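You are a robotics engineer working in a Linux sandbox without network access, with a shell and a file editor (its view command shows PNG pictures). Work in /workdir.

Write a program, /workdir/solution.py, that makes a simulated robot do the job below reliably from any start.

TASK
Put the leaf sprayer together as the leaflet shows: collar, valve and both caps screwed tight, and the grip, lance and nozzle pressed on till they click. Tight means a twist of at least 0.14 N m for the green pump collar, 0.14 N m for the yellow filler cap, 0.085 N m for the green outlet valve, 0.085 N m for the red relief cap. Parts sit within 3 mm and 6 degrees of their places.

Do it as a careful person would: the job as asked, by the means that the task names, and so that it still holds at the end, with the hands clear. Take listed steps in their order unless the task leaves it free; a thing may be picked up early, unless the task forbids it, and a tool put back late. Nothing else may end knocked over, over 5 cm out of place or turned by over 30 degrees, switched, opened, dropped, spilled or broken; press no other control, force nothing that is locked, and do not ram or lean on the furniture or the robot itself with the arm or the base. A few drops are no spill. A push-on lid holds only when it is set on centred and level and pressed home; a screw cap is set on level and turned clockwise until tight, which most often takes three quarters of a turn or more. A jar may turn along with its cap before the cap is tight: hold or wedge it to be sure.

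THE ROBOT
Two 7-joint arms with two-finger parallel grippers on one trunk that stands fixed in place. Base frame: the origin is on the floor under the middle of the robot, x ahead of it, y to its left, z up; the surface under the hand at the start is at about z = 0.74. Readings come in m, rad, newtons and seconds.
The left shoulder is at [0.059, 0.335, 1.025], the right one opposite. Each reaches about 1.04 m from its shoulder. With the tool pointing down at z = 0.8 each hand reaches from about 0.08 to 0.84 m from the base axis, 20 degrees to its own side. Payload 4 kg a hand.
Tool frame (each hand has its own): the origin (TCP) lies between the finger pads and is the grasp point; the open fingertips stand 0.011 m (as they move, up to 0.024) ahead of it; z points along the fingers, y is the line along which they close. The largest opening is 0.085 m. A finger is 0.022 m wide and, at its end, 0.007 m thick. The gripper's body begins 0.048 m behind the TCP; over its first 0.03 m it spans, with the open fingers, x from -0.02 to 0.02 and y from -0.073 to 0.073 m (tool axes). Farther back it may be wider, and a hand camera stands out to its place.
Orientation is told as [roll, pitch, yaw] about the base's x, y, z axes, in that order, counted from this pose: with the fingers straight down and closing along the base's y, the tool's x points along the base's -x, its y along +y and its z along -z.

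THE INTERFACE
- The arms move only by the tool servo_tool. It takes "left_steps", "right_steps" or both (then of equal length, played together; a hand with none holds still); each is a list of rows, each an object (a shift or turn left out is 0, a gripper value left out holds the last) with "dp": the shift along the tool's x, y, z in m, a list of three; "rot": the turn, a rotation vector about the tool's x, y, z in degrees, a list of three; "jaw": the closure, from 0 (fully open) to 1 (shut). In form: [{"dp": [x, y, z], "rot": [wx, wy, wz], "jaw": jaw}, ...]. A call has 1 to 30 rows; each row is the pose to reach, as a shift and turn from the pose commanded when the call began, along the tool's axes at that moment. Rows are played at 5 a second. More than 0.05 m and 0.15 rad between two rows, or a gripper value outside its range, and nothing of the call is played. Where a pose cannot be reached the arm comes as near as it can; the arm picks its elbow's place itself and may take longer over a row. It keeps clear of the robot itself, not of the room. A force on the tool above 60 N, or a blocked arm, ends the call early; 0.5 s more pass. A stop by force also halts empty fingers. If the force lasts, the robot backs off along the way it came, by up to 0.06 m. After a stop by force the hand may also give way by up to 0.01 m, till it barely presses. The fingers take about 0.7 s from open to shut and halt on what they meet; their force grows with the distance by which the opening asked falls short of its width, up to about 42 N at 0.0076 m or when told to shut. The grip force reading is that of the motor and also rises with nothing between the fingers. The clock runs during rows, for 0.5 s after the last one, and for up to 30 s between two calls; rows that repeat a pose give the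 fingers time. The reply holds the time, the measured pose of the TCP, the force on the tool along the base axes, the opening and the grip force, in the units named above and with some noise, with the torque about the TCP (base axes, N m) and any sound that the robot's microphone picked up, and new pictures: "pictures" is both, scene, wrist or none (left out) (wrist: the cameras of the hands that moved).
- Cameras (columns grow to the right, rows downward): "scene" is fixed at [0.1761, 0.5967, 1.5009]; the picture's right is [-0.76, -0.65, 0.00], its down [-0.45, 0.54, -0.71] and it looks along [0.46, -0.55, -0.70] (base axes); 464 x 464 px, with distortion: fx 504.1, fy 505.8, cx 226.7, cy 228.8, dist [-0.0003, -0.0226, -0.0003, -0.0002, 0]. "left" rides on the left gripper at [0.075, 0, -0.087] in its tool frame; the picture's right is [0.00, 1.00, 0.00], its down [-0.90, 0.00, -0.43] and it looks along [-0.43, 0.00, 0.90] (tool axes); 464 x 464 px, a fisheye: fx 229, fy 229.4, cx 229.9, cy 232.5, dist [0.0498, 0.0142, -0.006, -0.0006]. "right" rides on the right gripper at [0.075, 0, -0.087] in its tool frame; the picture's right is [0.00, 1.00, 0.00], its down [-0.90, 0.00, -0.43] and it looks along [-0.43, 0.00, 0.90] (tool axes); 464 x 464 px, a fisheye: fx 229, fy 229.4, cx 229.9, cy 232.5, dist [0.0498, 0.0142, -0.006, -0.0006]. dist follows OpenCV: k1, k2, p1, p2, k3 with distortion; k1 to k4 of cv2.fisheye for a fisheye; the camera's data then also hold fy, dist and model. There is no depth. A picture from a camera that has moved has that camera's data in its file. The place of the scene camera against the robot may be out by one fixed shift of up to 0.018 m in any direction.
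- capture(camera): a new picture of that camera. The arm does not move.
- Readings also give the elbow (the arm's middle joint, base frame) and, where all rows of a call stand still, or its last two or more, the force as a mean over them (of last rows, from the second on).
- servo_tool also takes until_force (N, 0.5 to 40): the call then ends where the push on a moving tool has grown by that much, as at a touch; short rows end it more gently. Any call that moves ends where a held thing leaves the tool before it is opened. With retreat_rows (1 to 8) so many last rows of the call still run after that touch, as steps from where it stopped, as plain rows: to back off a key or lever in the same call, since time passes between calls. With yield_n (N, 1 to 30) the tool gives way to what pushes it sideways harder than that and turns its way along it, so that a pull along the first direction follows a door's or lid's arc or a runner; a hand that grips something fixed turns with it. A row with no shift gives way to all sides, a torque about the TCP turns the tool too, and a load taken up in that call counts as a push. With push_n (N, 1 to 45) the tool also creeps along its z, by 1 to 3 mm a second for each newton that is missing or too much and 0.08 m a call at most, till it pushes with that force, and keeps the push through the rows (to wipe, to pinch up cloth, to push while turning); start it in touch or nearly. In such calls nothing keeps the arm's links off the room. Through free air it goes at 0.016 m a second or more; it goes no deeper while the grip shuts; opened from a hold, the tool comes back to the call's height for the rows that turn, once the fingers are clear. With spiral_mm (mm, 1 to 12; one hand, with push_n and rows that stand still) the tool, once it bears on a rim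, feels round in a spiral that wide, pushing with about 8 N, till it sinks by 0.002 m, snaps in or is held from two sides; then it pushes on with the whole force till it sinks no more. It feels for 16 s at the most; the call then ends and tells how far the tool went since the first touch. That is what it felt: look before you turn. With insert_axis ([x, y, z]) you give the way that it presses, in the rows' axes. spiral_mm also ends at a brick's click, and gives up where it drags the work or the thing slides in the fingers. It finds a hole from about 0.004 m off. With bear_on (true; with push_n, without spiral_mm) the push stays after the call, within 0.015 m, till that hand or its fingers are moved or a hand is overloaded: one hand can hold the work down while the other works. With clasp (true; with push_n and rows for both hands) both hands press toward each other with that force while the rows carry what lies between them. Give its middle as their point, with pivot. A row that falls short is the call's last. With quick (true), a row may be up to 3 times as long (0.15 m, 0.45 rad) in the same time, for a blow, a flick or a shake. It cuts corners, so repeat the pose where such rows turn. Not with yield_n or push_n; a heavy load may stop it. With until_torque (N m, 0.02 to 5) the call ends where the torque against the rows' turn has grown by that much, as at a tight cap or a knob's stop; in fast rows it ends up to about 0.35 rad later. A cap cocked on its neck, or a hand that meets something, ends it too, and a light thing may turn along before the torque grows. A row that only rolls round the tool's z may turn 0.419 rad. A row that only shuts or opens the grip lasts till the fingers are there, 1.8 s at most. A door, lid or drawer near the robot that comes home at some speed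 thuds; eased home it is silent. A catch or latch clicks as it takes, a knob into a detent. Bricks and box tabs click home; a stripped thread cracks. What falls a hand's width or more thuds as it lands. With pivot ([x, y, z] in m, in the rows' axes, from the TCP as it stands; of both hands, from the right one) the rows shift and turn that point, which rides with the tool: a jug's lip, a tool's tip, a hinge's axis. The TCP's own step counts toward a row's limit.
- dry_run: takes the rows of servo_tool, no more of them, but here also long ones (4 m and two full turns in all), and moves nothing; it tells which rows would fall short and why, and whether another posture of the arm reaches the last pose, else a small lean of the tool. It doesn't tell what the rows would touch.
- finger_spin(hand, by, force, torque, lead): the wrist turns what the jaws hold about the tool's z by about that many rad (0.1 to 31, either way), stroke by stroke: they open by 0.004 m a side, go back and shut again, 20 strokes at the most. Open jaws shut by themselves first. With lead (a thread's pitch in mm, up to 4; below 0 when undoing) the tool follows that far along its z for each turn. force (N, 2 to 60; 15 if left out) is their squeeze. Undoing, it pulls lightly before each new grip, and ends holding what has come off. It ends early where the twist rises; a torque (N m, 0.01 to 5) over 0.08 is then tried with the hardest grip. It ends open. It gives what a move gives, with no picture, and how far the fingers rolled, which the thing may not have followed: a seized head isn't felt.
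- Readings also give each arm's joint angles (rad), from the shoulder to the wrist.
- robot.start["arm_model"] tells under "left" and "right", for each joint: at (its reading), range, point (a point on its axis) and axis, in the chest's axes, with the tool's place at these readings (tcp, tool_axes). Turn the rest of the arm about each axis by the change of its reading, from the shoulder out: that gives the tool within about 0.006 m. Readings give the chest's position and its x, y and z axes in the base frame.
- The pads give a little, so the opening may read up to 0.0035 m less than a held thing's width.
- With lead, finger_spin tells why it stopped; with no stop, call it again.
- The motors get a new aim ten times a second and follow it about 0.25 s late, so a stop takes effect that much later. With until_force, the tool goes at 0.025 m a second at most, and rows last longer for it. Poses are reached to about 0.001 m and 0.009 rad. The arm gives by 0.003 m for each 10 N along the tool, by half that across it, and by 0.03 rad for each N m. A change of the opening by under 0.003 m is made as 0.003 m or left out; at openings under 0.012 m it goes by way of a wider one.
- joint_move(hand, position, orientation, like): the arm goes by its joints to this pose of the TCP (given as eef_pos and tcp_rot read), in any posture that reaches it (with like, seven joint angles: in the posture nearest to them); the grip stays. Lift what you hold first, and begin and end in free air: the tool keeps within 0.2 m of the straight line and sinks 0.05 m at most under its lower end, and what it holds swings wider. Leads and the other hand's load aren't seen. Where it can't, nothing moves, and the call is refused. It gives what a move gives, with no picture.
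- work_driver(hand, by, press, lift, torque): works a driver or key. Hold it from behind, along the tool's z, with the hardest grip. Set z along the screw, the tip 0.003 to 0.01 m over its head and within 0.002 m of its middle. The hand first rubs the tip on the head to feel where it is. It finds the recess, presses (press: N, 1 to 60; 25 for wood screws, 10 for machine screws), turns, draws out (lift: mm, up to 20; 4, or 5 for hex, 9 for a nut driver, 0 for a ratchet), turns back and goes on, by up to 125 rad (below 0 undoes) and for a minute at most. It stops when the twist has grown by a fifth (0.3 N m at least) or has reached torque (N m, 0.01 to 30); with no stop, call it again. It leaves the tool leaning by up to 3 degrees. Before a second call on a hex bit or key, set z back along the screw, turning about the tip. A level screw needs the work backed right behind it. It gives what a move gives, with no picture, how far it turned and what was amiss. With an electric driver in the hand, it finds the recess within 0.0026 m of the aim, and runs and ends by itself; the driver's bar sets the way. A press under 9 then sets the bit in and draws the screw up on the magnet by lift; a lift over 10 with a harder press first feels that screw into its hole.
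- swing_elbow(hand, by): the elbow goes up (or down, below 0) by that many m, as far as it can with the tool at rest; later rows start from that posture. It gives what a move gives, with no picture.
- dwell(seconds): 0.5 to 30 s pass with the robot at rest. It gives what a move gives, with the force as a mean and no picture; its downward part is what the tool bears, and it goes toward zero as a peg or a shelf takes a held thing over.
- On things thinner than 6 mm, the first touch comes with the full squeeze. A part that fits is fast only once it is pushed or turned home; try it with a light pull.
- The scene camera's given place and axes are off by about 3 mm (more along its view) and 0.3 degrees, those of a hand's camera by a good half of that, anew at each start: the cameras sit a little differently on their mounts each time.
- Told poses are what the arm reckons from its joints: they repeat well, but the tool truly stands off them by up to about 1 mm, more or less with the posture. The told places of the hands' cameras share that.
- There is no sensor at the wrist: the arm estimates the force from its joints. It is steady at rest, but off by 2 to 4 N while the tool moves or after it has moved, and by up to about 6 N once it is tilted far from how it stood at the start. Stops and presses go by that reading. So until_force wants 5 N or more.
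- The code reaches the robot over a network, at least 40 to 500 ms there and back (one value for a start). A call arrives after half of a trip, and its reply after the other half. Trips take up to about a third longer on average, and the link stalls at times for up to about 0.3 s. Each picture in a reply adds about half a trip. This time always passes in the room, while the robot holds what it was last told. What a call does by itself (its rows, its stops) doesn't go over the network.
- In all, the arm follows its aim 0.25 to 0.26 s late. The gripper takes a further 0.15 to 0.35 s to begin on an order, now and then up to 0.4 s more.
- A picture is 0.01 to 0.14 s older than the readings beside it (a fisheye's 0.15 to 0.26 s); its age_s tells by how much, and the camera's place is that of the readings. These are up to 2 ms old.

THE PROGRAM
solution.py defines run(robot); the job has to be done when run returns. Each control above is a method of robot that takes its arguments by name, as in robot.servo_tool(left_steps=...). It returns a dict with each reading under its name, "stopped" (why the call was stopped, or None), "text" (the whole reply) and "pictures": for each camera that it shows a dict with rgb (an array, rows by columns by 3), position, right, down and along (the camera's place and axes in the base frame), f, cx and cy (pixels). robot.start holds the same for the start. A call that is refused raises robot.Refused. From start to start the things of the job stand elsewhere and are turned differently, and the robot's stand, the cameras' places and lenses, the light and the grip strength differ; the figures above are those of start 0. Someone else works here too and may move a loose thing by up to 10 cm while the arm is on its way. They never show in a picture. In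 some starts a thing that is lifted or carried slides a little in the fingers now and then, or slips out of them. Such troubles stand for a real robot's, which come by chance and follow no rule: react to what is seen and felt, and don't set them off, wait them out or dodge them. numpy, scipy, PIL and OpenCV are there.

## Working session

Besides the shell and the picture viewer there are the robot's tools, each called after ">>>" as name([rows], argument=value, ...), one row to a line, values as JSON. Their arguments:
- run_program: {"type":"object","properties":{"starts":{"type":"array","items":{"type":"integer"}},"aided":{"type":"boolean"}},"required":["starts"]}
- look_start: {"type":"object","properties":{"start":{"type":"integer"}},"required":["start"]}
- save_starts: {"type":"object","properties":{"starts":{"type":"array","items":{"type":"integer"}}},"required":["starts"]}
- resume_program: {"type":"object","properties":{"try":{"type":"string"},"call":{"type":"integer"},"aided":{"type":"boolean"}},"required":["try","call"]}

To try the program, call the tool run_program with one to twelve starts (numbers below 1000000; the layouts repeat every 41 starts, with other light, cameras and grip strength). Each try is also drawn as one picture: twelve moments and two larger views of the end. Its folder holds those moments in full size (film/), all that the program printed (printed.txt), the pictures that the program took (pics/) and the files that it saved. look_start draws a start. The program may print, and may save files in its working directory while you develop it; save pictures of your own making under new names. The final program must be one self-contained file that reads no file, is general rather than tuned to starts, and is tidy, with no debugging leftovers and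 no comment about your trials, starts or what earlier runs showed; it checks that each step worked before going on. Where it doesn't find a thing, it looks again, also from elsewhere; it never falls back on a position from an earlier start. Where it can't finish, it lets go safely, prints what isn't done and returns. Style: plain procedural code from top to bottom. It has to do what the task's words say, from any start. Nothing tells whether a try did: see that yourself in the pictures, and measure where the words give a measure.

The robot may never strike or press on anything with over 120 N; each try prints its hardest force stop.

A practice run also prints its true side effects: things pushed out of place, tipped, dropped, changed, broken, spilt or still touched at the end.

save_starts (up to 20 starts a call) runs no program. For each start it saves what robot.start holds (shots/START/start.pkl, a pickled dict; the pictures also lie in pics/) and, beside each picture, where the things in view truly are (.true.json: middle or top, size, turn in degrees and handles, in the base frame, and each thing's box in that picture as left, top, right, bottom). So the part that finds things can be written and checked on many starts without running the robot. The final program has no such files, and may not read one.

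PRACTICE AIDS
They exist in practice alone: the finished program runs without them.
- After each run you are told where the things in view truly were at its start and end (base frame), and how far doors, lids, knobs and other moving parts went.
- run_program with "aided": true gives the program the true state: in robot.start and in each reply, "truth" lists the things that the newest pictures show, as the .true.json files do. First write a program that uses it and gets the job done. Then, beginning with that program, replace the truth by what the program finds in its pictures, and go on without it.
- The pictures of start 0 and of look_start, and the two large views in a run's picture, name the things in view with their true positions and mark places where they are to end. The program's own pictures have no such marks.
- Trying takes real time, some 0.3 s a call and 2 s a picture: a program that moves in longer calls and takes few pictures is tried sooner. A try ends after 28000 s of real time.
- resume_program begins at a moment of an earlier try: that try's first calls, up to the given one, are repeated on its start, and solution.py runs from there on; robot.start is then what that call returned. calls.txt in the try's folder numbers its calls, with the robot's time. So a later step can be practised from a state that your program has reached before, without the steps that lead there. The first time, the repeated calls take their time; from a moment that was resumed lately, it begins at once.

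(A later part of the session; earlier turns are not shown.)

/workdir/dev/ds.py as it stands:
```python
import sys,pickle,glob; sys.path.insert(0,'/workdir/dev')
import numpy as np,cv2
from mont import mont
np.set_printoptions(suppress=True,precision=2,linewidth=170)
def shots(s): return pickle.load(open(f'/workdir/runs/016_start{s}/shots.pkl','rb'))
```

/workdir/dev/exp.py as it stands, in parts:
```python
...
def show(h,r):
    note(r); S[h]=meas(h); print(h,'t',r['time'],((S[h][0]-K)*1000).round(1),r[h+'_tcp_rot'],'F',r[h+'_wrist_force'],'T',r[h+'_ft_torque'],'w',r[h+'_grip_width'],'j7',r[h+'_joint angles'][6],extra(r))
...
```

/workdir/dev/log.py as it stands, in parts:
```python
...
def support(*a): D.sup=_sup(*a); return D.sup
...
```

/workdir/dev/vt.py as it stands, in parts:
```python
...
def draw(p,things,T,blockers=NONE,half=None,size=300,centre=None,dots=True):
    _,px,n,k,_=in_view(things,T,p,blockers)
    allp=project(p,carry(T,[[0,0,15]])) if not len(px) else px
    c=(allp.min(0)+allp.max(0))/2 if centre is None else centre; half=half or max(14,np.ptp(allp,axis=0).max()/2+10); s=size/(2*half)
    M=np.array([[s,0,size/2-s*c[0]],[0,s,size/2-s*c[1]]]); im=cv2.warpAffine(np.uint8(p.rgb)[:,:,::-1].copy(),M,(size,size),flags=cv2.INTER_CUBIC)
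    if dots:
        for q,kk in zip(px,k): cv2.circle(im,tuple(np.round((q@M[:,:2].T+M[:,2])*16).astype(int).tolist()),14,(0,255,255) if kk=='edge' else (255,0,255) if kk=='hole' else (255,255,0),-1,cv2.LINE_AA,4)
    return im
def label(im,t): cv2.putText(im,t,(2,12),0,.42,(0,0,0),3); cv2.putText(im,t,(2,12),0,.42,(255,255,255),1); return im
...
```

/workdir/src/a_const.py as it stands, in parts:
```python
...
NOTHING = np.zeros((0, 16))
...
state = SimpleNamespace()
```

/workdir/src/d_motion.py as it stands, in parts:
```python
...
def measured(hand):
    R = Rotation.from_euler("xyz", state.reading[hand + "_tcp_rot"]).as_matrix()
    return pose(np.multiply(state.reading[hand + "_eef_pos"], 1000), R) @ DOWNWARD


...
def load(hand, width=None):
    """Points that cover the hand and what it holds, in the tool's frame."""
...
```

```bash
cd /workdir && cat > dev/show.sh <<'E'
#!/bin/bash
# show.sh run from to [grep-out]
grep -vE '^ *[0-9.]+ +(picture|> )' runs/$1/log.txt | sed -n "/$2/,/$3/p" | sed "s/stopped in row/row/; s/ ([a-z]* hand): the force on the tool changed.*/ FORCE/; s/ ([a-z]* hand): the torque grew.*/ TORQUE/; s/np.float64//g; s/ cpu 0\.[0-9]//; s/ q \[[^]]*\]//; s/ servo//; s/{'until_\([a-z]\)[a-z]*': \([0-9.]\{1,4\}\)[0-9]*}/u\1\2/; s/  */ /g; s/\[ /[/g" | cut -c1-210
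E
chmod +x dev/show.sh; dev/show.sh 017_start19 'MOUNT poppet' END | head -230 | grep -vE 'servo|^ ?[0-9.]+ #[0-9]+ [lr] 4 p'; head -c 1500 runs/017_start19/stops.txt
```

```text
 271.2 === MOUNT poppet call 126
 271.2 plan_move left slant 0 lean 0 w 35
 275.4 #127 l 12 p [-145.8 282.6 87.2] sl 0 yaw -88.8 F [0.2 -1.4 1.5] Tz 0.01 w 35.6 
 275.4 look_closely True sup 0.45 err [-0.1 0. -0.4] tilt 0/0
 278.7 #129 l 11 uf7 p [-145.2 283.7 43. ] sl 0 yaw -87.9 F [1.3 0.2 1.3] Tz 0.00 w 35.6 
 280.0 #130 l 1 p [-145.3 283.7 42.9] sl 0 yaw -87.9 F [1.2 0.2 1.5] Tz 0.00 w 18.7 
 285.7 #132 l 16 p [-36.2 0.1 170.5] sl 0 yaw -75.4 F [-0.2 0.3 -1.4] Tz -0.11 w 18.7 
 285.7 look_in_hand True sup 0.37 moved [-1. 0.1 -0.1] [-0. 0.5 0. ] err [-0.5 -0. -1. ] tilt 1/0 | before err [0.4 0.3 -1.1] tilt 0/0
 285.7 track_tank True sup 0.69 at [609. -50.4 747.9] 0.3 err [-1. 0.1 -0.7] 0.3
 289.6 #134 l 14 uf7 p [-35.2 0.3 135.9] sl 0 yaw -75.4 F [0.4 0. 1. ] Tz 0.18 w 18.7 STOP row 14 FORCE
 289.6 lower z 93.6
 289.6 TRUE seat [0. -0.5 93.4] tilt 0 yaw 124
 291.4 #136 l 1 p [-35.1 0.3 135.9] sl 0 yaw -75.4 F [0.5 -0. 0.8] Tz 0.18 w 27.4 
 292.9 track_tank True sup 0.69 at [609.8 -50.5 748.3] 0.1 err [-0.2 -0. -0.3] 0.1
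 292.9 look_at_seat (array([-36. , -0. , 91.5]), (0.2), (180.0)) sup 0.70 TRUE seat [0. -0.5 93.4] tilt 0 yaw 124
 292.9 === MOUNT strainer call 138
 292.9 plan_move right slant 40 lean 45 w 66 cpu 1.1
 299.5 #139 l 22 p [-129.6 610.2 251.2] sl 0 yaw -89.8 F [0.4 -2.1 1.2] Tz 0.04 w 27.4 
 302.3 #140 r 10 p [62.9 -519.3 59.8] sl 40 yaw 178.9 F [0.2 -0.2 -0.1] Tz 0.09 w 66.2 
 302.3 look_closely True sup 0.50 err [-0.7 -0.5 0.8] tilt 83/83
 305.6 #142 r 11 uf7 p [74.4 -490.9 26.7] sl 39 yaw 178.4 F [0. 0.1 0. ] Tz 0.06 w 66.2 
 307.6 #143 r 1 p [74.2 -491.4 27.1] sl 39 yaw 178.4 F [-0.1 0.1 0.1] Tz 0.03 w 50.0 
 315.7 #145 r 27 p [-7.5 -56.7 192.3] sl 45 yaw -117.1 F [0.4 0.3 1.8] Tz -0.01 w 50.0 
 315.7 look_in_hand True sup 0.56 moved [-0.9 -0.6 3.6] [-0.1 2.5 0.4] err [1.9 -0.2 -3.6] tilt 3/1 | before err [-1.2 0.6 -0.3] tilt 0/1
 317.1 #147 r 2 p [-7.7 -57.4 196.5] sl 43 yaw -116.7 F [0.5 0.9 0.4] Tz -0.02 w 50.0 
 317.1 look_in_hand True sup 0.56 moved [-0.3 -0.3 0.1] [-0. 0.1 0. ] err [2.1 0.1 -3.2] tilt 0/3 | before err [2.1 -0.2 -2.8] tilt 0/3
 317.1 track_tank True sup 0.80 at [611. -49.8 748.4] -0.1 err [1. 0.7 -0.2] -0.1
 322.1 #149 r 19 uf7 p [-7.8 -57. 136.2] sl 43 yaw -116.7 F [0.4 0. 2.6] Tz 0.04 w 50.0 STOP row 19 FORCE
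 322.1 lower z 68.3
 322.1 TRUE seat [0. -0.5 71.4] tilt 2 yaw 41
 324.0 #151 r 1 p [-7.8 -56.7 136.2] sl 43 yaw -116.8 F [-0.1 -0.1 1.5] Tz 0.10 w 58.0 
 325.5 track_tank True sup 0.65 at [610.8 -49.8 748.3] -0.4 err [0.8 -0.3 -0.3] -0.4
 325.5 look_at_seat (array([0.1, -60. , 67.9]), (0.1), (-180.0)) sup 0.55 TRUE seat [0. -0.5 70.4] tilt 0 yaw 40
 325.5 === MOUNT red cap call 153
 325.5 plan_move right slant 0 lean 0 w 46
 331.8 #154 r 23 p [-60. -283. 79.8] sl 0 yaw 136.5 F [0.1 -0.4 -0.1] Tz -0.13 w 45.7 
 331.8 look_closely True sup 0.65 err [-0.1 0.4 -0.4] tilt 0/0
 334.9 #156 r 10 uf7 p [-59. -282.2 34.9] sl 0 yaw 134.0 F [-0.3 0.5 0.3] Tz -0.02 w 45.7 
 336.9 #157 r 1 p [-58.6 -281.9 35.2] sl 0 yaw 133.9 F [-0.5 0.7 0.6] Tz -0.01 w 29.9 
 341.9 #159 r 13 p [-36.1 0.5 172.7] sl 0 yaw 164.4 F [-0.9 -0.2 0.9] Tz 0.15 w 29.9 
 341.9 look_in_hand True sup 0.87 moved [0.1 -0.3 0.1] [-0.1 0.3 0. ] err [0.1 0.8 -0.8] tilt 0/0 | before err [-0.2 1. -0.7] tilt 0/0
 341.9 track_tank True sup 0.67 at [610.4 -49.8 748.1] -0.6 err [0.4 -0.3 -0.5] -0.6
 345.7 #161 r 13 uf7 p [-36.4 0.3 141.3] sl 0 yaw 164.4 F [1. 0. 0.4] Tz 0.09 w 29.9 STOP row 13 FORCE
 345.7 lower z 106.5
 345.7 TRUE seat [0. 0.5 106.4] tilt 0 yaw -46
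 347.2 #163 r 1 p [-36.4 0.3 141.3] sl 0 yaw 164.4 F [0.8 0.1 0. ] Tz 0.09 w 37.4 
 348.7 track_tank True sup 0.72 at [610. -49.5 748. ] -0.6 err [0. -0. -0.6] -0.6
 348.7 look_at_seat (array([-36. , 0. , 106.3]), (0.2), (-180.0)) sup 0.93 TRUE seat [0. 0.5 106.4] tilt 0 yaw -46
 348.7 plan_stroke right lean 0 yaw 470 span 100
 356.1 #166 r 23 p [-36.1 0.1 214.6] sl 0 yaw -45.1 F [0.2 0.3 -0.8] Tz -0.13 w 37.4 
 359.1 #167 r 12 p [-36.5 -0.1 180.1] sl 0 yaw 19.6 F [-0.3 0.3 1.2] Tz -0.02 w 37.4 
 359.1 track_tank True sup 0.75 at [610.1 -49.4 748. ] -0.8 err [0.1 0.1 -0.6] -0.8
 362.2 #169 r 10 uf7 p [-36.4 -0.1 140.9] sl 0 yaw 19.5 F [-0.5 0. 1.1] Tz 0.16 w 37.4 
 363.7 #170 r 1 p [-36.7 -0.1 141.2] sl 0 yaw 19.2 F [-0.7 0.4 1.2] Tz 0.17 w 29.9 
 369.1 #172 r 16 ut0.16 p [-35.4 -0.6 140.4] sl 0 yaw -76.8 F [-0.7 -1.4 14.7] Tz 0.08 w 29.9 
 370.1 #173 r 1 ut0.16 p [-35.4 -0.6 140.4] sl 0 yaw -80.7 F [0. -1.9 15.3] Tz 0.13 w 29.5 
 371.3 #174 r 3 p [-35.5 -0.3 140.4] sl 0 yaw -80.8 F [0.9 -1.6 0.7] Tz 0.08 w 29.5 
 372.6 #175 r 1 p [-35.7 -0.1 140.4] sl 0 yaw -80.7 F [0.5 -0.9 -0.1] Tz 0.04 w 38.9 
 372.6 TRUE seat [0. -0.5 105.4] tilt 0 yaw -146
 375.2 #177 r 7 p [-36.2 -0.8 140.8] sl 0 yaw 19.3 F [-1.1 0.6 -0.4] Tz -0.11 w 38.9 
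 375.2 track_tank True sup 0.61 at [610. -49. 747.8] -0.5 err [-0. -0.5 -0.8] -0.5
 376.5 #179 r 1 uf7 p [-35.7 0.8 139.8] sl 0 yaw 19.4 F [-1.3 0.1 0.3] Tz 0.00 w 38.9 
 377.8 #180 r 1 p [-35.8 0.7 139.9] sl 0 yaw 19.3 F [-1.4 0.3 0.5] Tz 0.01 w 28.8 
 381.3 #182 r 16 ut0.16 p [-35.7 0.5 139.7] sl 0 yaw -7.6 F [0.6 1.2 1.9] Tz 0.13 w 28.8 STOP row 5 TORQUE
 382.4 #183 r 2 p [-35.6 0.6 139.6] sl 0 yaw -11.4 F [-0.1 2. 16.2] Tz 0.14 w 28.8 
 383.4 #184 r 2 p [-35.5 0.5 139.6] sl 0 yaw -15.3 F [0.2 1.6 13.1] Tz -0.04 w 28.8 
 386.9 #185 r 11 ut0.16 p [-35. -0.4 139.2] sl 0 yaw -75.8 F [0. 0.6 -0.3] Tz -0.03 w 28.8 STOP row 11 TORQUE
 387.8 #186 r 1 ut0.16 p [-35. -0.4 139.1] sl 0 yaw -80.7 F [-0.2 -0.8 15.7] Tz -0.13 w 28.8 
 389.1 #187 r 3 p [-35.9 -0.4 139.4] sl 0 yaw -80.8 F [1.6 -0.1 -0.4] Tz -0.12 w 28.8 
 390.2 #188 r 1 p [-36.1 -0.3 139.4] sl 0 yaw -80.8 F [0.5 0.1 -0.3] Tz -0.05 w 39.2 
 390.2 TRUE seat [-0.4 -0.1 104.4] tilt 0 yaw 114
 392.9 #190 r 7 p [-35.7 -0.4 139. ] sl 0 yaw 19.3 F [-0.4 -0.3 0.1] Tz 0.02 w 39.2 
 392.9 track_tank True sup 0.59 at [609.2 -48.9 747.7] -1.0 err [-0.3 0.6 -0.9] 0.0
 394.2 #192 r 1 uf7 p [-35.3 0.2 139. ] sl 0 yaw 19.2 F [-0.1 -0.4 0. ] Tz -0.02 w 39.2 
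 395.9 #193 r 1 p [-36.3 -0.1 139.2] sl 0 yaw 19.2 F [0.2 -0.3 -0.2] Tz -0.02 w 29.9 
 401.3 #195 r 16 ut0.16 p [-35.4 -0.7 138.2] sl 0 yaw -76.8 F [0.7 1.7 16.4] Tz -0.26 w 29.9 
 402.1 #196 r 1 ut0.16 p [-35.4 -0.8 138.2] sl 0 yaw -80.7 F [0.4 2. 13.7] Tz -0.25 w 29.9 
 403.4 #197 r 3 p [-35.7 -0.4 138.3] sl 0 yaw -80.8 F [0.2 -0.4 -0.1] Tz -0.28 w 29.9 
 404.7 #198 r 1 p [-35.8 -0.2 138.3] sl 0 yaw -80.8 F [-0.3 0.6 0. ] Tz -0.26 w 38.9 
 404.7 TRUE seat [0.6 -0.1 103.4] tilt 0 yaw 14
 407.5 #200 r 7 p [-35.6 0.1 138.3] sl 0 yaw 19.5 F [-0.5 1.1 0.7] Tz -0.05 w 38.9 
 407.5 track_tank True sup 0.58 at [608.7 -49. 748. ] -1.0 err [0.3 -0.5 -0.6] -0.0
 408.8 #202 r 1 uf7 p [-35.7 -0.1 139.3] sl 0 yaw 18.9 F [-0.6 0.6 0.1] Tz -0.02 w 38.9 
 410.1 #203 r 1 p [-35.9 0. 139.3] sl 0 yaw 18.9 F [-0.3 -0.1 0.3] Tz -0.08 w 29.9 
 415.9 #205 r 16 ut0.16 p [-35.9 -0.1 138.1] sl 0 yaw -76.9 F [1.2 0.4 15.3] Tz -0.13 w 29.5 
 416.8 #206 r 1 ut0.16 p [-35.9 -0.1 138. ] sl 0 yaw -81.1 F [1.5 0.1 15.5] Tz -0.23 w 29.5 
 418.1 #207 r 3 p [-35.9 -0.1 138.1] sl 0 yaw -81.1 F [-0.8 0.1 2.8] Tz -0.26 w 29.5 
 419.4 #208 r 1 p [-36.2 -0.2 137.7] sl 0 yaw -81.1 F [-0.6 0.5 0.9] Tz -0.27 w 38.9 
 419.4 TRUE seat [0.6 -0.1 103.4] tilt 0 yaw -86
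 422.2 #210 r 7 p [-36.3 0. 137.9] sl 0 yaw 19.0 F [-0.6 0.7 -0.5] Tz -0.14 w 38.9 
 422.2 track_tank True sup 0.58 at [608.8 -48.8 748. ] -1.1 err [0.3 -0.3 -0.6] -0.1
 423.5 #212 r 1 uf7 p [-36.4 -0.2 138.1] sl 0 yaw 18.9 F [-0.4 0.6 -0.5] Tz -0.14 w 38.9 
 425.0 #213 r 1 p [-35.8 0.4 137.4] sl 0 yaw 18.9 F [-0.9 0.1 0.3] Tz -0.14 w 28.8 
 428.7 #215 r 16 ut0.16 p [-35.7 0.4 137.2] sl 0 yaw -1.9 F [-1.8 1.6 1.1] Tz -0.06 w 28.8 STOP row 4 TORQUE
 432.0 #216 r 13 ut0.16 p [-35.6 0. 136.9] sl 0 yaw -47.8 F [-0.8 1.2 0.5] Tz 0.11 w 28.8 STOP row 10 TORQUE
 433.1 #217 r 2 p [-35.6 0. 136.9] sl 0 yaw -47.8 F [-1.3 0.8 0.3] Tz 0.11 w 28.8 
 434.4 #218 r 1 p [-35.6 0. 136.9] sl 0 yaw -47.8 F [-0.8 1. 0.2] Tz 0.10 w 39.2 
 434.4 TRUE seat [-0.4 -0.1 102.4] tilt 0 yaw -153
 435.9 #220 r 3 p [-35.7 0.1 177.6] sl 0 yaw -47.8 F [0.1 0.2 -0.3] Tz -0.10 w 39.2 
 435.9 === MOUNT yellow cap call 220
 435.9 plan_move right slant 9 lean 0 w 75
 441.4 #221 r 20 p [2.2 -432.6 67.9] sl 9 yaw -156.1 F [0.2 0.8 -0.5] Tz 0.03 w 75.2 
 441.4 look_closely True sup 0.68 err [-0.3 0.6 -1.6] tilt 10/11
 441.4 TROUBLE in take the yellow cap lies otherwise than it seemed
 441.4 === MOUNT yellow cap call 222
 441.4 plan_move right slant 10 lean 0 w 75
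 446.6 #223 r 18 p [6.2 -432.8 69.7] sl 10 yaw 120.5 F [0.6 2. -0.6] Tz -0.03 w 75.2 
 446.6 look_closely True sup 0.74 err [-0.5 0.1 -1.7] tilt 10/11
 446.6 TROUBLE in take the yellow cap lies otherwise than it seemed
 446.6 === MOUNT yellow cap call 224
 446.6 plan_move right slant 10 lean 0 w 75
 448.3 #225 r 2 p [6.2 -434.2 69.1] sl 10 yaw 120.0 F [-0.6 1.1 0. ] Tz -0.19 w 75.2 
 448.3 look_closely True sup 0.73 err [-0.5 0.5 -1.8] tilt 10/11
 451.6 #227 r 11 uf7 p [5.8 -425. 24. ] sl 10 yaw 113.1 F [-0.7 -0.6 0.4] Tz -0.06 w 75.2 
 453.6 #228 r 1 p [5.6 -425.2 24.8] sl 10 yaw 113.1 F [-1.1 -0.3 -0.2] Tz -0.12 w 59.0 
 459.2 #230 r 16 p [-0.1 -60.2 168.1] sl 0 yaw 148.9 F [-1.5 0.4 0.9] Tz -0.12 w 59.0 
 459.2 look_in_hand True sup 0.86 moved [-1.6 -0.6 0.2] [-0.3 0.7 0.1] err [-0.1 0.1 -1.8] tilt 0/2 | before err [-1.4 -1. -1.7] tilt 0/2
 459.2 track_tank True sup 0.78 at [610.1 -47.4 747.9] -1.0 err [0.6 1.1 -0.7] 0.0
 463.1 #232 r 13 uf7 p [-0.3 -61.1 135.6] sl 1 yaw 149.0 F [-0.9 0.5 1.5] Tz -0.19 w 58.7 STOP row 13 FORCE
 463.1 lower z 106.2
 463.1 TRUE seat [0.6 0.5 107.9] tilt 0 yaw 106
 464.7 #234 r 1 p [-1. -61.4 134.7] sl 1 yaw 149.0 F [-0.1 -0.2 0.2] Tz -0.04 w 67.0 
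 466.2 track_tank True sup 0.84 at [609.3 -48. 747.8] -0.7 err [-0.2 0.5 -0.8] 0.3
 466.2 look_at_seat (array([0.4, -59.8, 105.8]), (0.4), (180.0)) sup 0.91 TRUE seat [0.6 0.5 106.9] tilt 0 yaw 106
 466.2 plan_stroke right lean 0 yaw 540 span 320
 472.6 #237 r 22 p [-0.2 -60.6 178.6] sl 0 yaw -60.2 F [0.4 0.1 -0.7] Tz -0.08 w 67.0 
 477.9 #238 r 23 p [0.4 -59.6 175.6] sl 0 yaw 89.2 F [0.4 0.8 0.3] Tz -0.22 w 67.0 
 481.3 #239 swing r 0 p [0.5 -59.7 176.2] sl 0 yaw 89.1 F [-0.8 -0.2 -0.8] Tz -0.16 w 67.0 
 481.3 track_tank True sup 0.69 at [609.4 -47.9 748.1] -0.7 err [-0.1 0.6 -0.5] 0.3
 484.4 #241 r 10 uf7 p [0.3 -60.5 135.9] sl 0 yaw 89.1 F [-1.3 -0.4 0.7] Tz -0.12 w 67.0 
 486.2 #242 r 1 p [0.3 -60.5 136.4] sl 0 yaw 89.4 F [-1.8 0.2 1.7] Tz -0.19 w 58.7 
 490.0 #244 r 25 ut0.22 p [0.2 -60.6 136.2] sl 0 yaw 65.0 F [0.6 0.2 1.2] Tz -0.06 w 58.7 STOP row 5 TORQUE
 491.1 #245 r 2 p [0.2 -60.7 136.1] sl 0 yaw 61.2 F [0.2 1.2 13.5] Tz -0.06 w 58.7 
 492.2 #246 r 2 p [0.2 -60.7 136. ] sl 0 yaw 57.1 F [1. -0.1 16.3] Tz -0.10 w 58.7 
 494.7 #247 r 25 ut0.22 p [-0.3 -61. 135.6] sl 0 yaw 13.7 F [-0.5 0.4 -0.4] Tz -0.05 w 58.7 STOP row 8 TORQUE
 495.8 #248 r 2 p [-0.3 -61. 135.5] sl 0 yaw 10.0 F [-1.4 -1.3 14.3] Tz -0.09 w 58.7 
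 504.5 #249 r 26 ut0.22 p [-0.4 -60. 134.4] sl 0 yaw -145.7 F [-1.9 0.8 15.6] Tz 0.11 w 58.7 
 506.0 #250 r 4 ut0.22 p [-0.1 -59.9 134.2] sl 0 yaw -169.5 F [-1.8 1.1 15.3] Tz -0.23 w 58.7 
 507.4 #251 r 10 ut0.22 p [0. -59.9 134.1] sl 0 yaw 176.5 F [-1. 0.1 0.7] Tz -0.04 w 58.7 STOP row 4 TORQUE
 508.5 #252 r 2 p [0. -59.9 134. ] sl 0 yaw 172.4 F [-1.3 -0.7 16.5] Tz -0.07 w 58.7 
 511.1 #253 r 7 ut0.22 p [0.1 -60.1 133.5] sl 0 yaw 130.5 F [3.1 1.3 15.2] Tz 0.06 w 58.7 
 512.3 #254 r 3 p [0.1 -60.1 133.6] sl 0 yaw 130.4 F [0.6 0.7 2.2] Tz 0.04 w 58.7 
 513.6 #255 r 1 p [-0.2 -60.1 133.1] sl 0 yaw 130.4 F [0.9 0.7 0.5] Tz 0.04 w 68.4 
 513.6 TRUE seat [0.6 -0.5 104.9] tilt 0 yaw 147
 516.4 #257 r 8 p [0.4 -59.8 133.3] sl 0 yaw -79.0 F [-0.1 -1. 0.4] Tz 0.05 w 68.4 
 520.5 #258 r 8 p [-0.1 -60.2 133.3] sl 0 yaw 71.5 F [-0.6 0.5 -0.7] Tz -0.16 w 68.4 
 521.9 #259 r 2 p [0.2 -60.4 133.7] sl 0 yaw 90.2 F [-0.2 0.4 -0.8] Tz -0.07 w 68.4 
 521.9 track_tank True sup 0.60 at [609.7 -47.7 748.3] -0.6 err [0.3 -0.2 -0.3] 0.4
 523.2 #261 r 1 uf7 p [-0.2 -60.5 133.5] sl 0 yaw 89.4 F [-0.1 0.4 -0.3] Tz -0.10 w 68.4 
 525.9 #262 r 1 p [0.3 -60.4 134. ] sl 0 yaw 89.3 F [0.7 0.2 0.1] Tz -0.12 w 58.0 
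 533.5 #264 r 26 ut0.22 p [-0.7 -60.7 133.2] sl 0 yaw 3.6 F [0.4 0.8 2.5] Tz -0.03 w 58.0 STOP row 15 TORQUE
 540.3 #265 r 26 ut0.22 p [-0.6 -59.3 131.8] sl 0 yaw -152.0 F [-3.2 -1.1 18.9] Tz -0.18 w 58.0 
 541.8 #266 r 4 ut0.22 p [-0.3 -59.3 131.5] sl 0 yaw -176.1 F [-2. -0.2 18. ] Tz -0.14 w 58.0 
 544.2 #267 r 9 ut0.22 p [0.5 -59.7 131.4] sl 0 yaw 130.1 F [-1.4 -0.9 16.8] Tz -0.02 w 58.0 
 545.5 #268 r 3 p [0.5 -59.7 131.5] sl 0 yaw 130.1 F [-1.5 0. 2.3] Tz -0.01 w 58.0 
 546.8 #269 r 1 p [0.2 -59.5 130.1] sl 0 yaw 130.1 F [-1.1 0.3 1.1] Tz 0.01 w 68.0 
 546.8 TRUE seat [0.6 0.5 101.9] tilt 0 yaw -173
 550.1 #271 r 8 p [0.4 -60.9 130.8] sl 0 yaw -79.0 F [-1.3 0.1 0.1] Tz -0.03 w 68.0 
 553.4 #272 r 8 p [0.2 -59.5 130. ] sl 0 yaw 71.5 F [-0.7 0.3 0.1] Tz -0.23 w 68.0 
 554.6 #273 r 2 p [0.5 -59.9 130.6] sl 0 yaw 90.4 F [-1. 0.1 0.3] Tz 0.14 w 68.0 
 554.6 track_tank True sup 0.59 at [610.2 -47. 748.3] -0.7 err [0.7 0.5 -0.3] 0.3
 555.9 #275 r 1 uf7 p [-0.7 -59.7 131.7] sl 0 yaw 89.4 F [0.1 0.5 -0.2] Tz 0.11 w 68.0 
 557.6 #276 r 1 p [0.4 -60.2 132.4] sl 0 yaw 89.5 F [-0.1 0.2 0.1] Tz 0.11 w 58.3 
 564.1 #278 r 26 ut0.22 p [-0.9 -60.6 130.7] sl 0 yaw -17.3 F [-0.8 0.1 0.2] Tz -0.11 w 58.0 STOP row 19 TORQUE
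 565.3 #279 r 26 ut0.22 p [0.7 -60.5 130.7] sl 0 yaw -25.3 F [1.2 0.1 0.2] Tz -0.20 w 58.0 STOP row 3 TORQUE
 566.4 #280 r 26 ut0.22 p [-0.9 -59.9 130.7] sl 0 yaw -27.0 F [-1. -0.7 0. ] Tz -0.19 w 58.0 STOP row 2 TORQUE
 567.5 #281 r 26 ut0.22 p [0.5 -60.5 130.7] sl 0 yaw -31.3 F [0.9 0.5 -0.3] Tz -0.11 w 58.0 STOP row 3 TORQUE
 568.6 #282 r 26 ut0.22 p [-0.9 -59.3 130.8] sl 0 yaw -34.7 F [-0.5 0.3 -0.4] Tz -0.03 w 58.0 STOP row 3 TORQUE
 569.7 #283 r 26 ut0.22 p [-1.1 -60.1 130.8] sl 0 yaw -38.1 F [0. -1.5 0.2] Tz -0.24 w 58.0 STOP row 3 TORQUE
 570.8 #284 r 26 ut0.22 p [-0.9 -60.1 130.8] sl 0 yaw -41.6 F [0. -1. 2.] Tz -0.14 w 58.0 STOP row 2 TORQUE
 571.9 #285 r 26 ut0.22 p [-1.6 -60. 130.8] sl 0 yaw -44.9 F [-1.3 0.8 0. ] Tz -0.30 w 58.0 STOP row 2 TORQUE
 573.0 #286 r 26 ut0.22 p [0.2 -60.2 130.7] sl 0 yaw -48.2 F [0.5 0.1 -0.2] Tz -0.18 w 58.0 STOP row 2 TORQUE
 574.0 #287 r 26 ut0.22 p [-0.6 -60. 130.5] sl 0 yaw -50.9 F [-0.6 -0.4 0.7] Tz -0.01 w 58.0 STOP row 2 TORQUE
 575.4 #288 r 26 ut0.22 p [-0.1 -60.7 130.7] sl 0 yaw -60.7 F [-0.4 0.5 -0.1] Tz -0.02 w 58.0 STOP row 3 TORQUE
 576.4 #289 r 26 ut0.22 p [-0.3 -60.5 130.7] sl 0 yaw -62.6 F [-0.2 0. 0.8] Tz -0.09 w 58.0 STOP row 2 TORQUE
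 577.5 #290 r 26 ut0.22 p [-1.1 -60.2 130.5] sl 0 yaw -65.7 F [-0.2 -0.3 0.9] Tz -0.03 w 58.0 STOP row 3 TORQUE
 578.6 #291 r 26 ut0.22 p [-0.8 -59.4 130.8] sl 0 yaw -68.9 F [0.7 -0.6 0.7] Tz -0.08 w 58.0 STOP row 2 TORQUE
 579.7 #292 r 26 ut0.22 p [-0.1 -60.1 130.6] sl 0 yaw -73.6 F [-0.7 -1. 0.5] Tz -0.03 w 58.0 STOP row 3 TORQUE
 580.8 #293 r 26 ut0.22 p [-0.3 -60.2 130.6] sl 0 yaw -75.5 F [-0.3 0. 0.7] Tz -0.16 w 58.0 STOP row 2 TORQUE
 581.9 #294 r 26 ut0.22 p [-0.1 -59.7 130.6] sl 0 yaw -78.6 F [-1.2 -0.4 0.1] Tz -0.14 w 58.0 STOP row 2 TORQUE
 583.0 #295 r 25 ut0.22 p [0.1 -59.3 130.9] sl 0 yaw -81.2 F [-0.1 -0.3 1. ] Tz -0.13 w 58.0 STOP row 2 TORQUE
 584.1 #296 r 25 ut0.22 p [-0.4 -59.7 130.9] sl 0 yaw -83.5 F [-1. 0. 0.] Tz -0.30 w 58.0 STOP row 2 TORQUE
 585.2 #297 r 24 ut0.22 p [-0.9 -60. 130.7] sl 0 yaw -85.7 F [-2.5 -0.3 1. ] Tz -0.09 w 58.0 STOP row 2 TORQUE
 586.3 #298 r 24 ut0.22 p [-0.1 -59.4 130.7] sl 0 yaw -89.0 F [0. -0.4 1. ] Tz -0.08 w 58.0 STOP row 3 TORQUE
 587.4 #299 r 23 ut0.22 p [-0.6 -58.9 130.8] sl 0 yaw -92.4 F [-2. -1.2 0.4] Tz -0.17 w 58.0 STOP row 2 TORQUE
 588.5 #300 r 23 ut0.22 p [0.1 -59.7 130.5] sl 0 yaw -95.5 F [-0.8 0.7 0.8] Tz -0.18 w 58.0 STOP row 2 TORQUE
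 589.6 #301 r 22 ut0.22 p [-1.1 -59. 130.5] sl 0 yaw -98.8 F [-0.8 0.4 0.6] Tz -0.04 w 58.0 STOP row 2 TORQUE
 590.8 #302 r 22 ut0.22 p [-0.8 -58.5 130.5] sl 0 yaw -101.5 F [-1. -0.2 1.3] Tz -0.11 w 58.0 STOP row 2 TORQUE
 591.9 #303 r 21 ut0.22 p [-0.3 -59.3 130.8] sl 0 yaw -103.4 F [-0.8 -0.6 0.8] Tz -0.05 w 58.0 STOP row 2 TORQUE
 593.6 #304 r 21 ut0.22 p [-2. -58.8 130.7] sl 0 yaw -122.3 F [-1.6 -1.6 1.5] Tz -0.13 w 58.0 STOP row 4 TORQUE
 595.1 #305 r 18 ut0.22 p [0.1 -60.1 130.7] sl 0 yaw -135.1 F [-1.2 -0.8 0.2] Tz -0.11 w 58.0 STOP row 3 TORQUE
 596.4 #306 r 16 ut0.22 p [0. -58.7 130.7] sl 0 yaw -141.9 F [-1.3 -1.1 0.3] Tz -0.11 w 58.0 STOP row 3 TORQUE
 597.5 #307 r 14 ut0.22 p [-0.4 -59.1 130.7] sl 0 yaw -147.5 F [-1.8 -0.8 1.3] Tz -0.21 w 58.0 STOP row 3 TORQUE
 598.7 #308 r 14 ut0.22 p [0.5 -58.8 130.7] sl 0 yaw -151.7 F [0. 0. 0.7] Tz 0.10 w 58.0 STOP row 3 TORQUE
 599.9 #309 r 13 ut0.22 p [0.7 -59.5 130.6] sl 0 yaw -156.1 F [-2.1 -2.3 0.8] Tz -0.15 w 58.0 STOP row 3 TORQUE
 600.9 #310 r 12 ut0.22 p [0.7 -59.2 130.6] sl 0 yaw -158.6 F [-0.8 0.1 0.7] Tz -0.14 w 58.0 STOP row 2 TORQUE
 602.0 #311 r 12 ut0.22 p [0.3 -59.2 130.6] sl 0 yaw -159.9 F [-0.8 -0.7 0.5] Tz -0.04 w 58.0 STOP row 2 TORQUE
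 603.1 #312 r 11 ut0.22 p [0.9 -59.6 130.6] sl 0 yaw -163.9 F [-0.2 -0.9 1.3] Tz -0.13 w 58.0 STOP row 3 TORQUE
 604.2 #313 r 11 ut0.22 p [0.4 -59.7 130.6] sl 0 yaw -166.6 F [-2.3 -1.5 0.5] Tz -0.13 w 58.0 STOP row 2 TORQUE
 605.5 #314 r 10 ut0.22 p [0. -58.9 130.7] sl 0 yaw -177.5 F [-0.6 0.1 0.6] Tz -0.12 w 58.0 STOP row 3 TORQUE
 606.7 #315 r 9 ut0.22 p [0.2 -60. 130.7] sl 0 yaw 178.2 F [0.2 0.2 -0.1] Tz -0.06 w 58.0 STOP row 3 TORQUE
 607.7 #316 r 8 ut0.22 p [-0.1 -60. 130.7] sl 0 yaw 176.5 F [-1.6 -1. 1.7] Tz -0.03 w 58.0 STOP row 2 TORQUE
 608.8 #317 r 8 ut0.22 p [-0.1 -59.6 130.7] sl 0 yaw 173.2 F [-0.9 -0.4 -0.1] Tz -0.22 w 58.0 STOP row 3 TORQUE
 609.9 #318 r 7 ut0.22 p [0.4 -60. 130.7] sl 0 yaw 170.3 F [-1.9 -1. 1.4] Tz -0.18 w 58.0 STOP row 2 TORQUE
 611.0 #319 r 7 ut0.22 p [1.1 -59.9 130.7] sl 0 yaw 167.5 F [0.3 -1. 0.2] Tz -0.14 w 58.0 STOP row 2 TORQUE
 612.0 #320 r 6 ut0.22 p [0.7 -59.7 130.7] sl 0 yaw 165.6 F [0.2 0.8 -0.4] Tz -0.06 w 58.0 STOP row 2 TORQUE
 613.1 #321 r 6 ut0.22 p [0.7 -59.9 130.7] sl 0 yaw 163.0 F [0.1 -0.2 1.1] Tz -0.10 w 58.0 STOP row 2 TORQUE
 614.2 #322 r 5 ut0.22 p [0.6 -59.9 130.7] sl 0 yaw 159.6 F [-0.8 -0.5 0.5] Tz -0.09 w 58.0 STOP row 2 TORQUE
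 615.3 #323 r 5 ut0.22 p [0.7 -59.8 130.7] sl 0 yaw 157.8 F [0. -0.8 0.5] Tz -0.19 w 58.0 STOP row 2 TORQUE
 616.3 #324 r 4 ut0.22 p [0.5 -59.2 130.7] sl 0 yaw 154.3 F [-1.5 0.8 1. ] Tz -0.31 w 58.0 STOP row 2 TORQUE
 617.4 #325 r 4 ut0.22 p [1. -59.6 130.7] sl 0 yaw 152.1 F [-0.4 0.5 0.1] Tz -0.27 w 58.0 STOP row 2 TORQUE
 618.5 #326 r 3 ut0.22 p [0.9 -59.7 130.7] sl 0 yaw 148.3 F [-0.6 0.3 1.3] Tz -0.22 w 58.0 STOP row 3 TORQUE
 619.6 #327 r 3 ut0.22 p [0.8 -59.5 130.7] sl 0 yaw 144.5 F [-1.8 0.7 1.4] Tz 0.04 w 58.0 STOP row 3 TORQUE
 620.8 #328 r 2 ut0.22 p [0.6 -59.8 130.6] sl 0 yaw 139.0 F [-1. 0.7 0.2] Tz -0.08 w 57.6 STOP row 2 TORQUE
#47 time: 117.0
left_eef_pos: [0.4795, 0.5602, 1.0]
left_tcp_rot: [0.002, 0.002, 1.567]
left_wrist_force: [0.7, -0.9, 0.7]
left_ft_torque: [0.18, 0.25, -0.05]
left_grip_width: 0.0853
left_grasp_force: 0.1
left_joint angles: [-0.834, 0.497, -0.527, 1.424, 0.251, 1.288, 1.862]
left_elbow: [0.188, 0.4812, 1.396]
right_eef_pos: [0.5952, -0.0019, 0.895]
right_tcp_rot: [0.0, 0.018, 2.093]
right_wrist_force: [0.5, -0.1, 1.6]
right_ft_torque: [-0.18, 0.03, 0.12]
right_grip_width: 0.0076
right_grasp_force: 37.1
right_joint angles: [0.625, 0.885, 0.166, 0.969, -0.115, 1.297, -1.538]
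right_elbow: [0.3283, -0.144, 1.2901]
right joints allow a turn about the tool's z of: [1.745, -5.061]
chest position: [-0.0001, 0.0001, 1.0248]
chest axes: [[1.0, 0.0, 0.0], [0.0, 1.0, 0.0], [0.0, 0.0, 1.0]]
stopped in row 10 (right hand): the force on the tool changed by as much as was asked; the commanded pose now lies on the row's line, as far along as the tool got
#104 time: 236.8
left_eef_pos: [0.6108, 0.0082, 0.8956]
left_tcp_rot: [0.0, 0.0, -0.998]
left_wrist_force: [1.2, -0.3, 2.4]
left_ft_torque: [0.12, 0.19, 0.03]
left_grip_width: 0.054
left_grasp_force: 36.5
left_joint angles: [0.702, 0.932, 0.454, 0.918, -0.368, 1.36, -2.48]
left_elbow: [0.3229, 0.116, 1.2729]
right_eef_pos: [0.4797, -0.5598, 1.0004]
right_tcp_rot: [-0.002, 0.001, 1.923]
right_wrist_force: [0.2, 0.7, -0.1]
right_ft_torque: [-0.31, -0.02, -0.16]
right_grip_width: 0.0155
right_grasp_force: 0.1
right_joint angles: [-0.321, 0.442, 
```

```bash
cd /workdir && cat > dev/snap.py <<'E'
exec(open('/workdir/dev/vt.py').read())
def snap(run,k):
    d=pickle.load(open(f'/workdir/runs/{run}/snap/{k:03d}.pkl','rb'))
    for a,b in d.items():
        if a not in('picture','truth','step'): setattr(state,a,b)
    p=SimpleNamespace(**d['picture']); p.rgb=np.float32(p.rgb); p.truth=d['truth']; p.step=d['step']; state.album=[]; return p
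E
grep -B1 look_in_hand runs/017_start19/log.txt | grep picture | tr -s ' ' | tr '\n' ';'; cat > /tmp/v.py <<'E'
exec(open('/workdir/dev/snap.py').read())
ims=[]
for run,k in [('017_start6',21),('017_start6',22)]+[('017_start19',int(a)) for a in sys.argv[1:]]:
    p=snap(run,k); (h,(n,H)),=state.held.items(); T=measured(h)@H
    ims.append(label(draw(p,{n:np.eye(4)},T,size=400,half=90),'%s %.2f'%(n,support({n:np.eye(4)},T,[p],NOTHING))))
cv2.imwrite('dev/a.png',np.vstack([np.hstack(ims[:3]),np.hstack(ims[3:6])]))
E
```

```text
 113.8 picture 19; 142.4 picture 22; 167.0 picture 25; 184.4 picture 28; 210.8 picture 32; 256.7 picture 37; 285.7 picture 42; 315.7 picture 46; 317.1 picture 47; 341.9 picture 51; 459.2 picture 67;
```

```bash
cd /workdir && python3 /tmp/v.py 22 37 42 46
```

```text
(no output)
```

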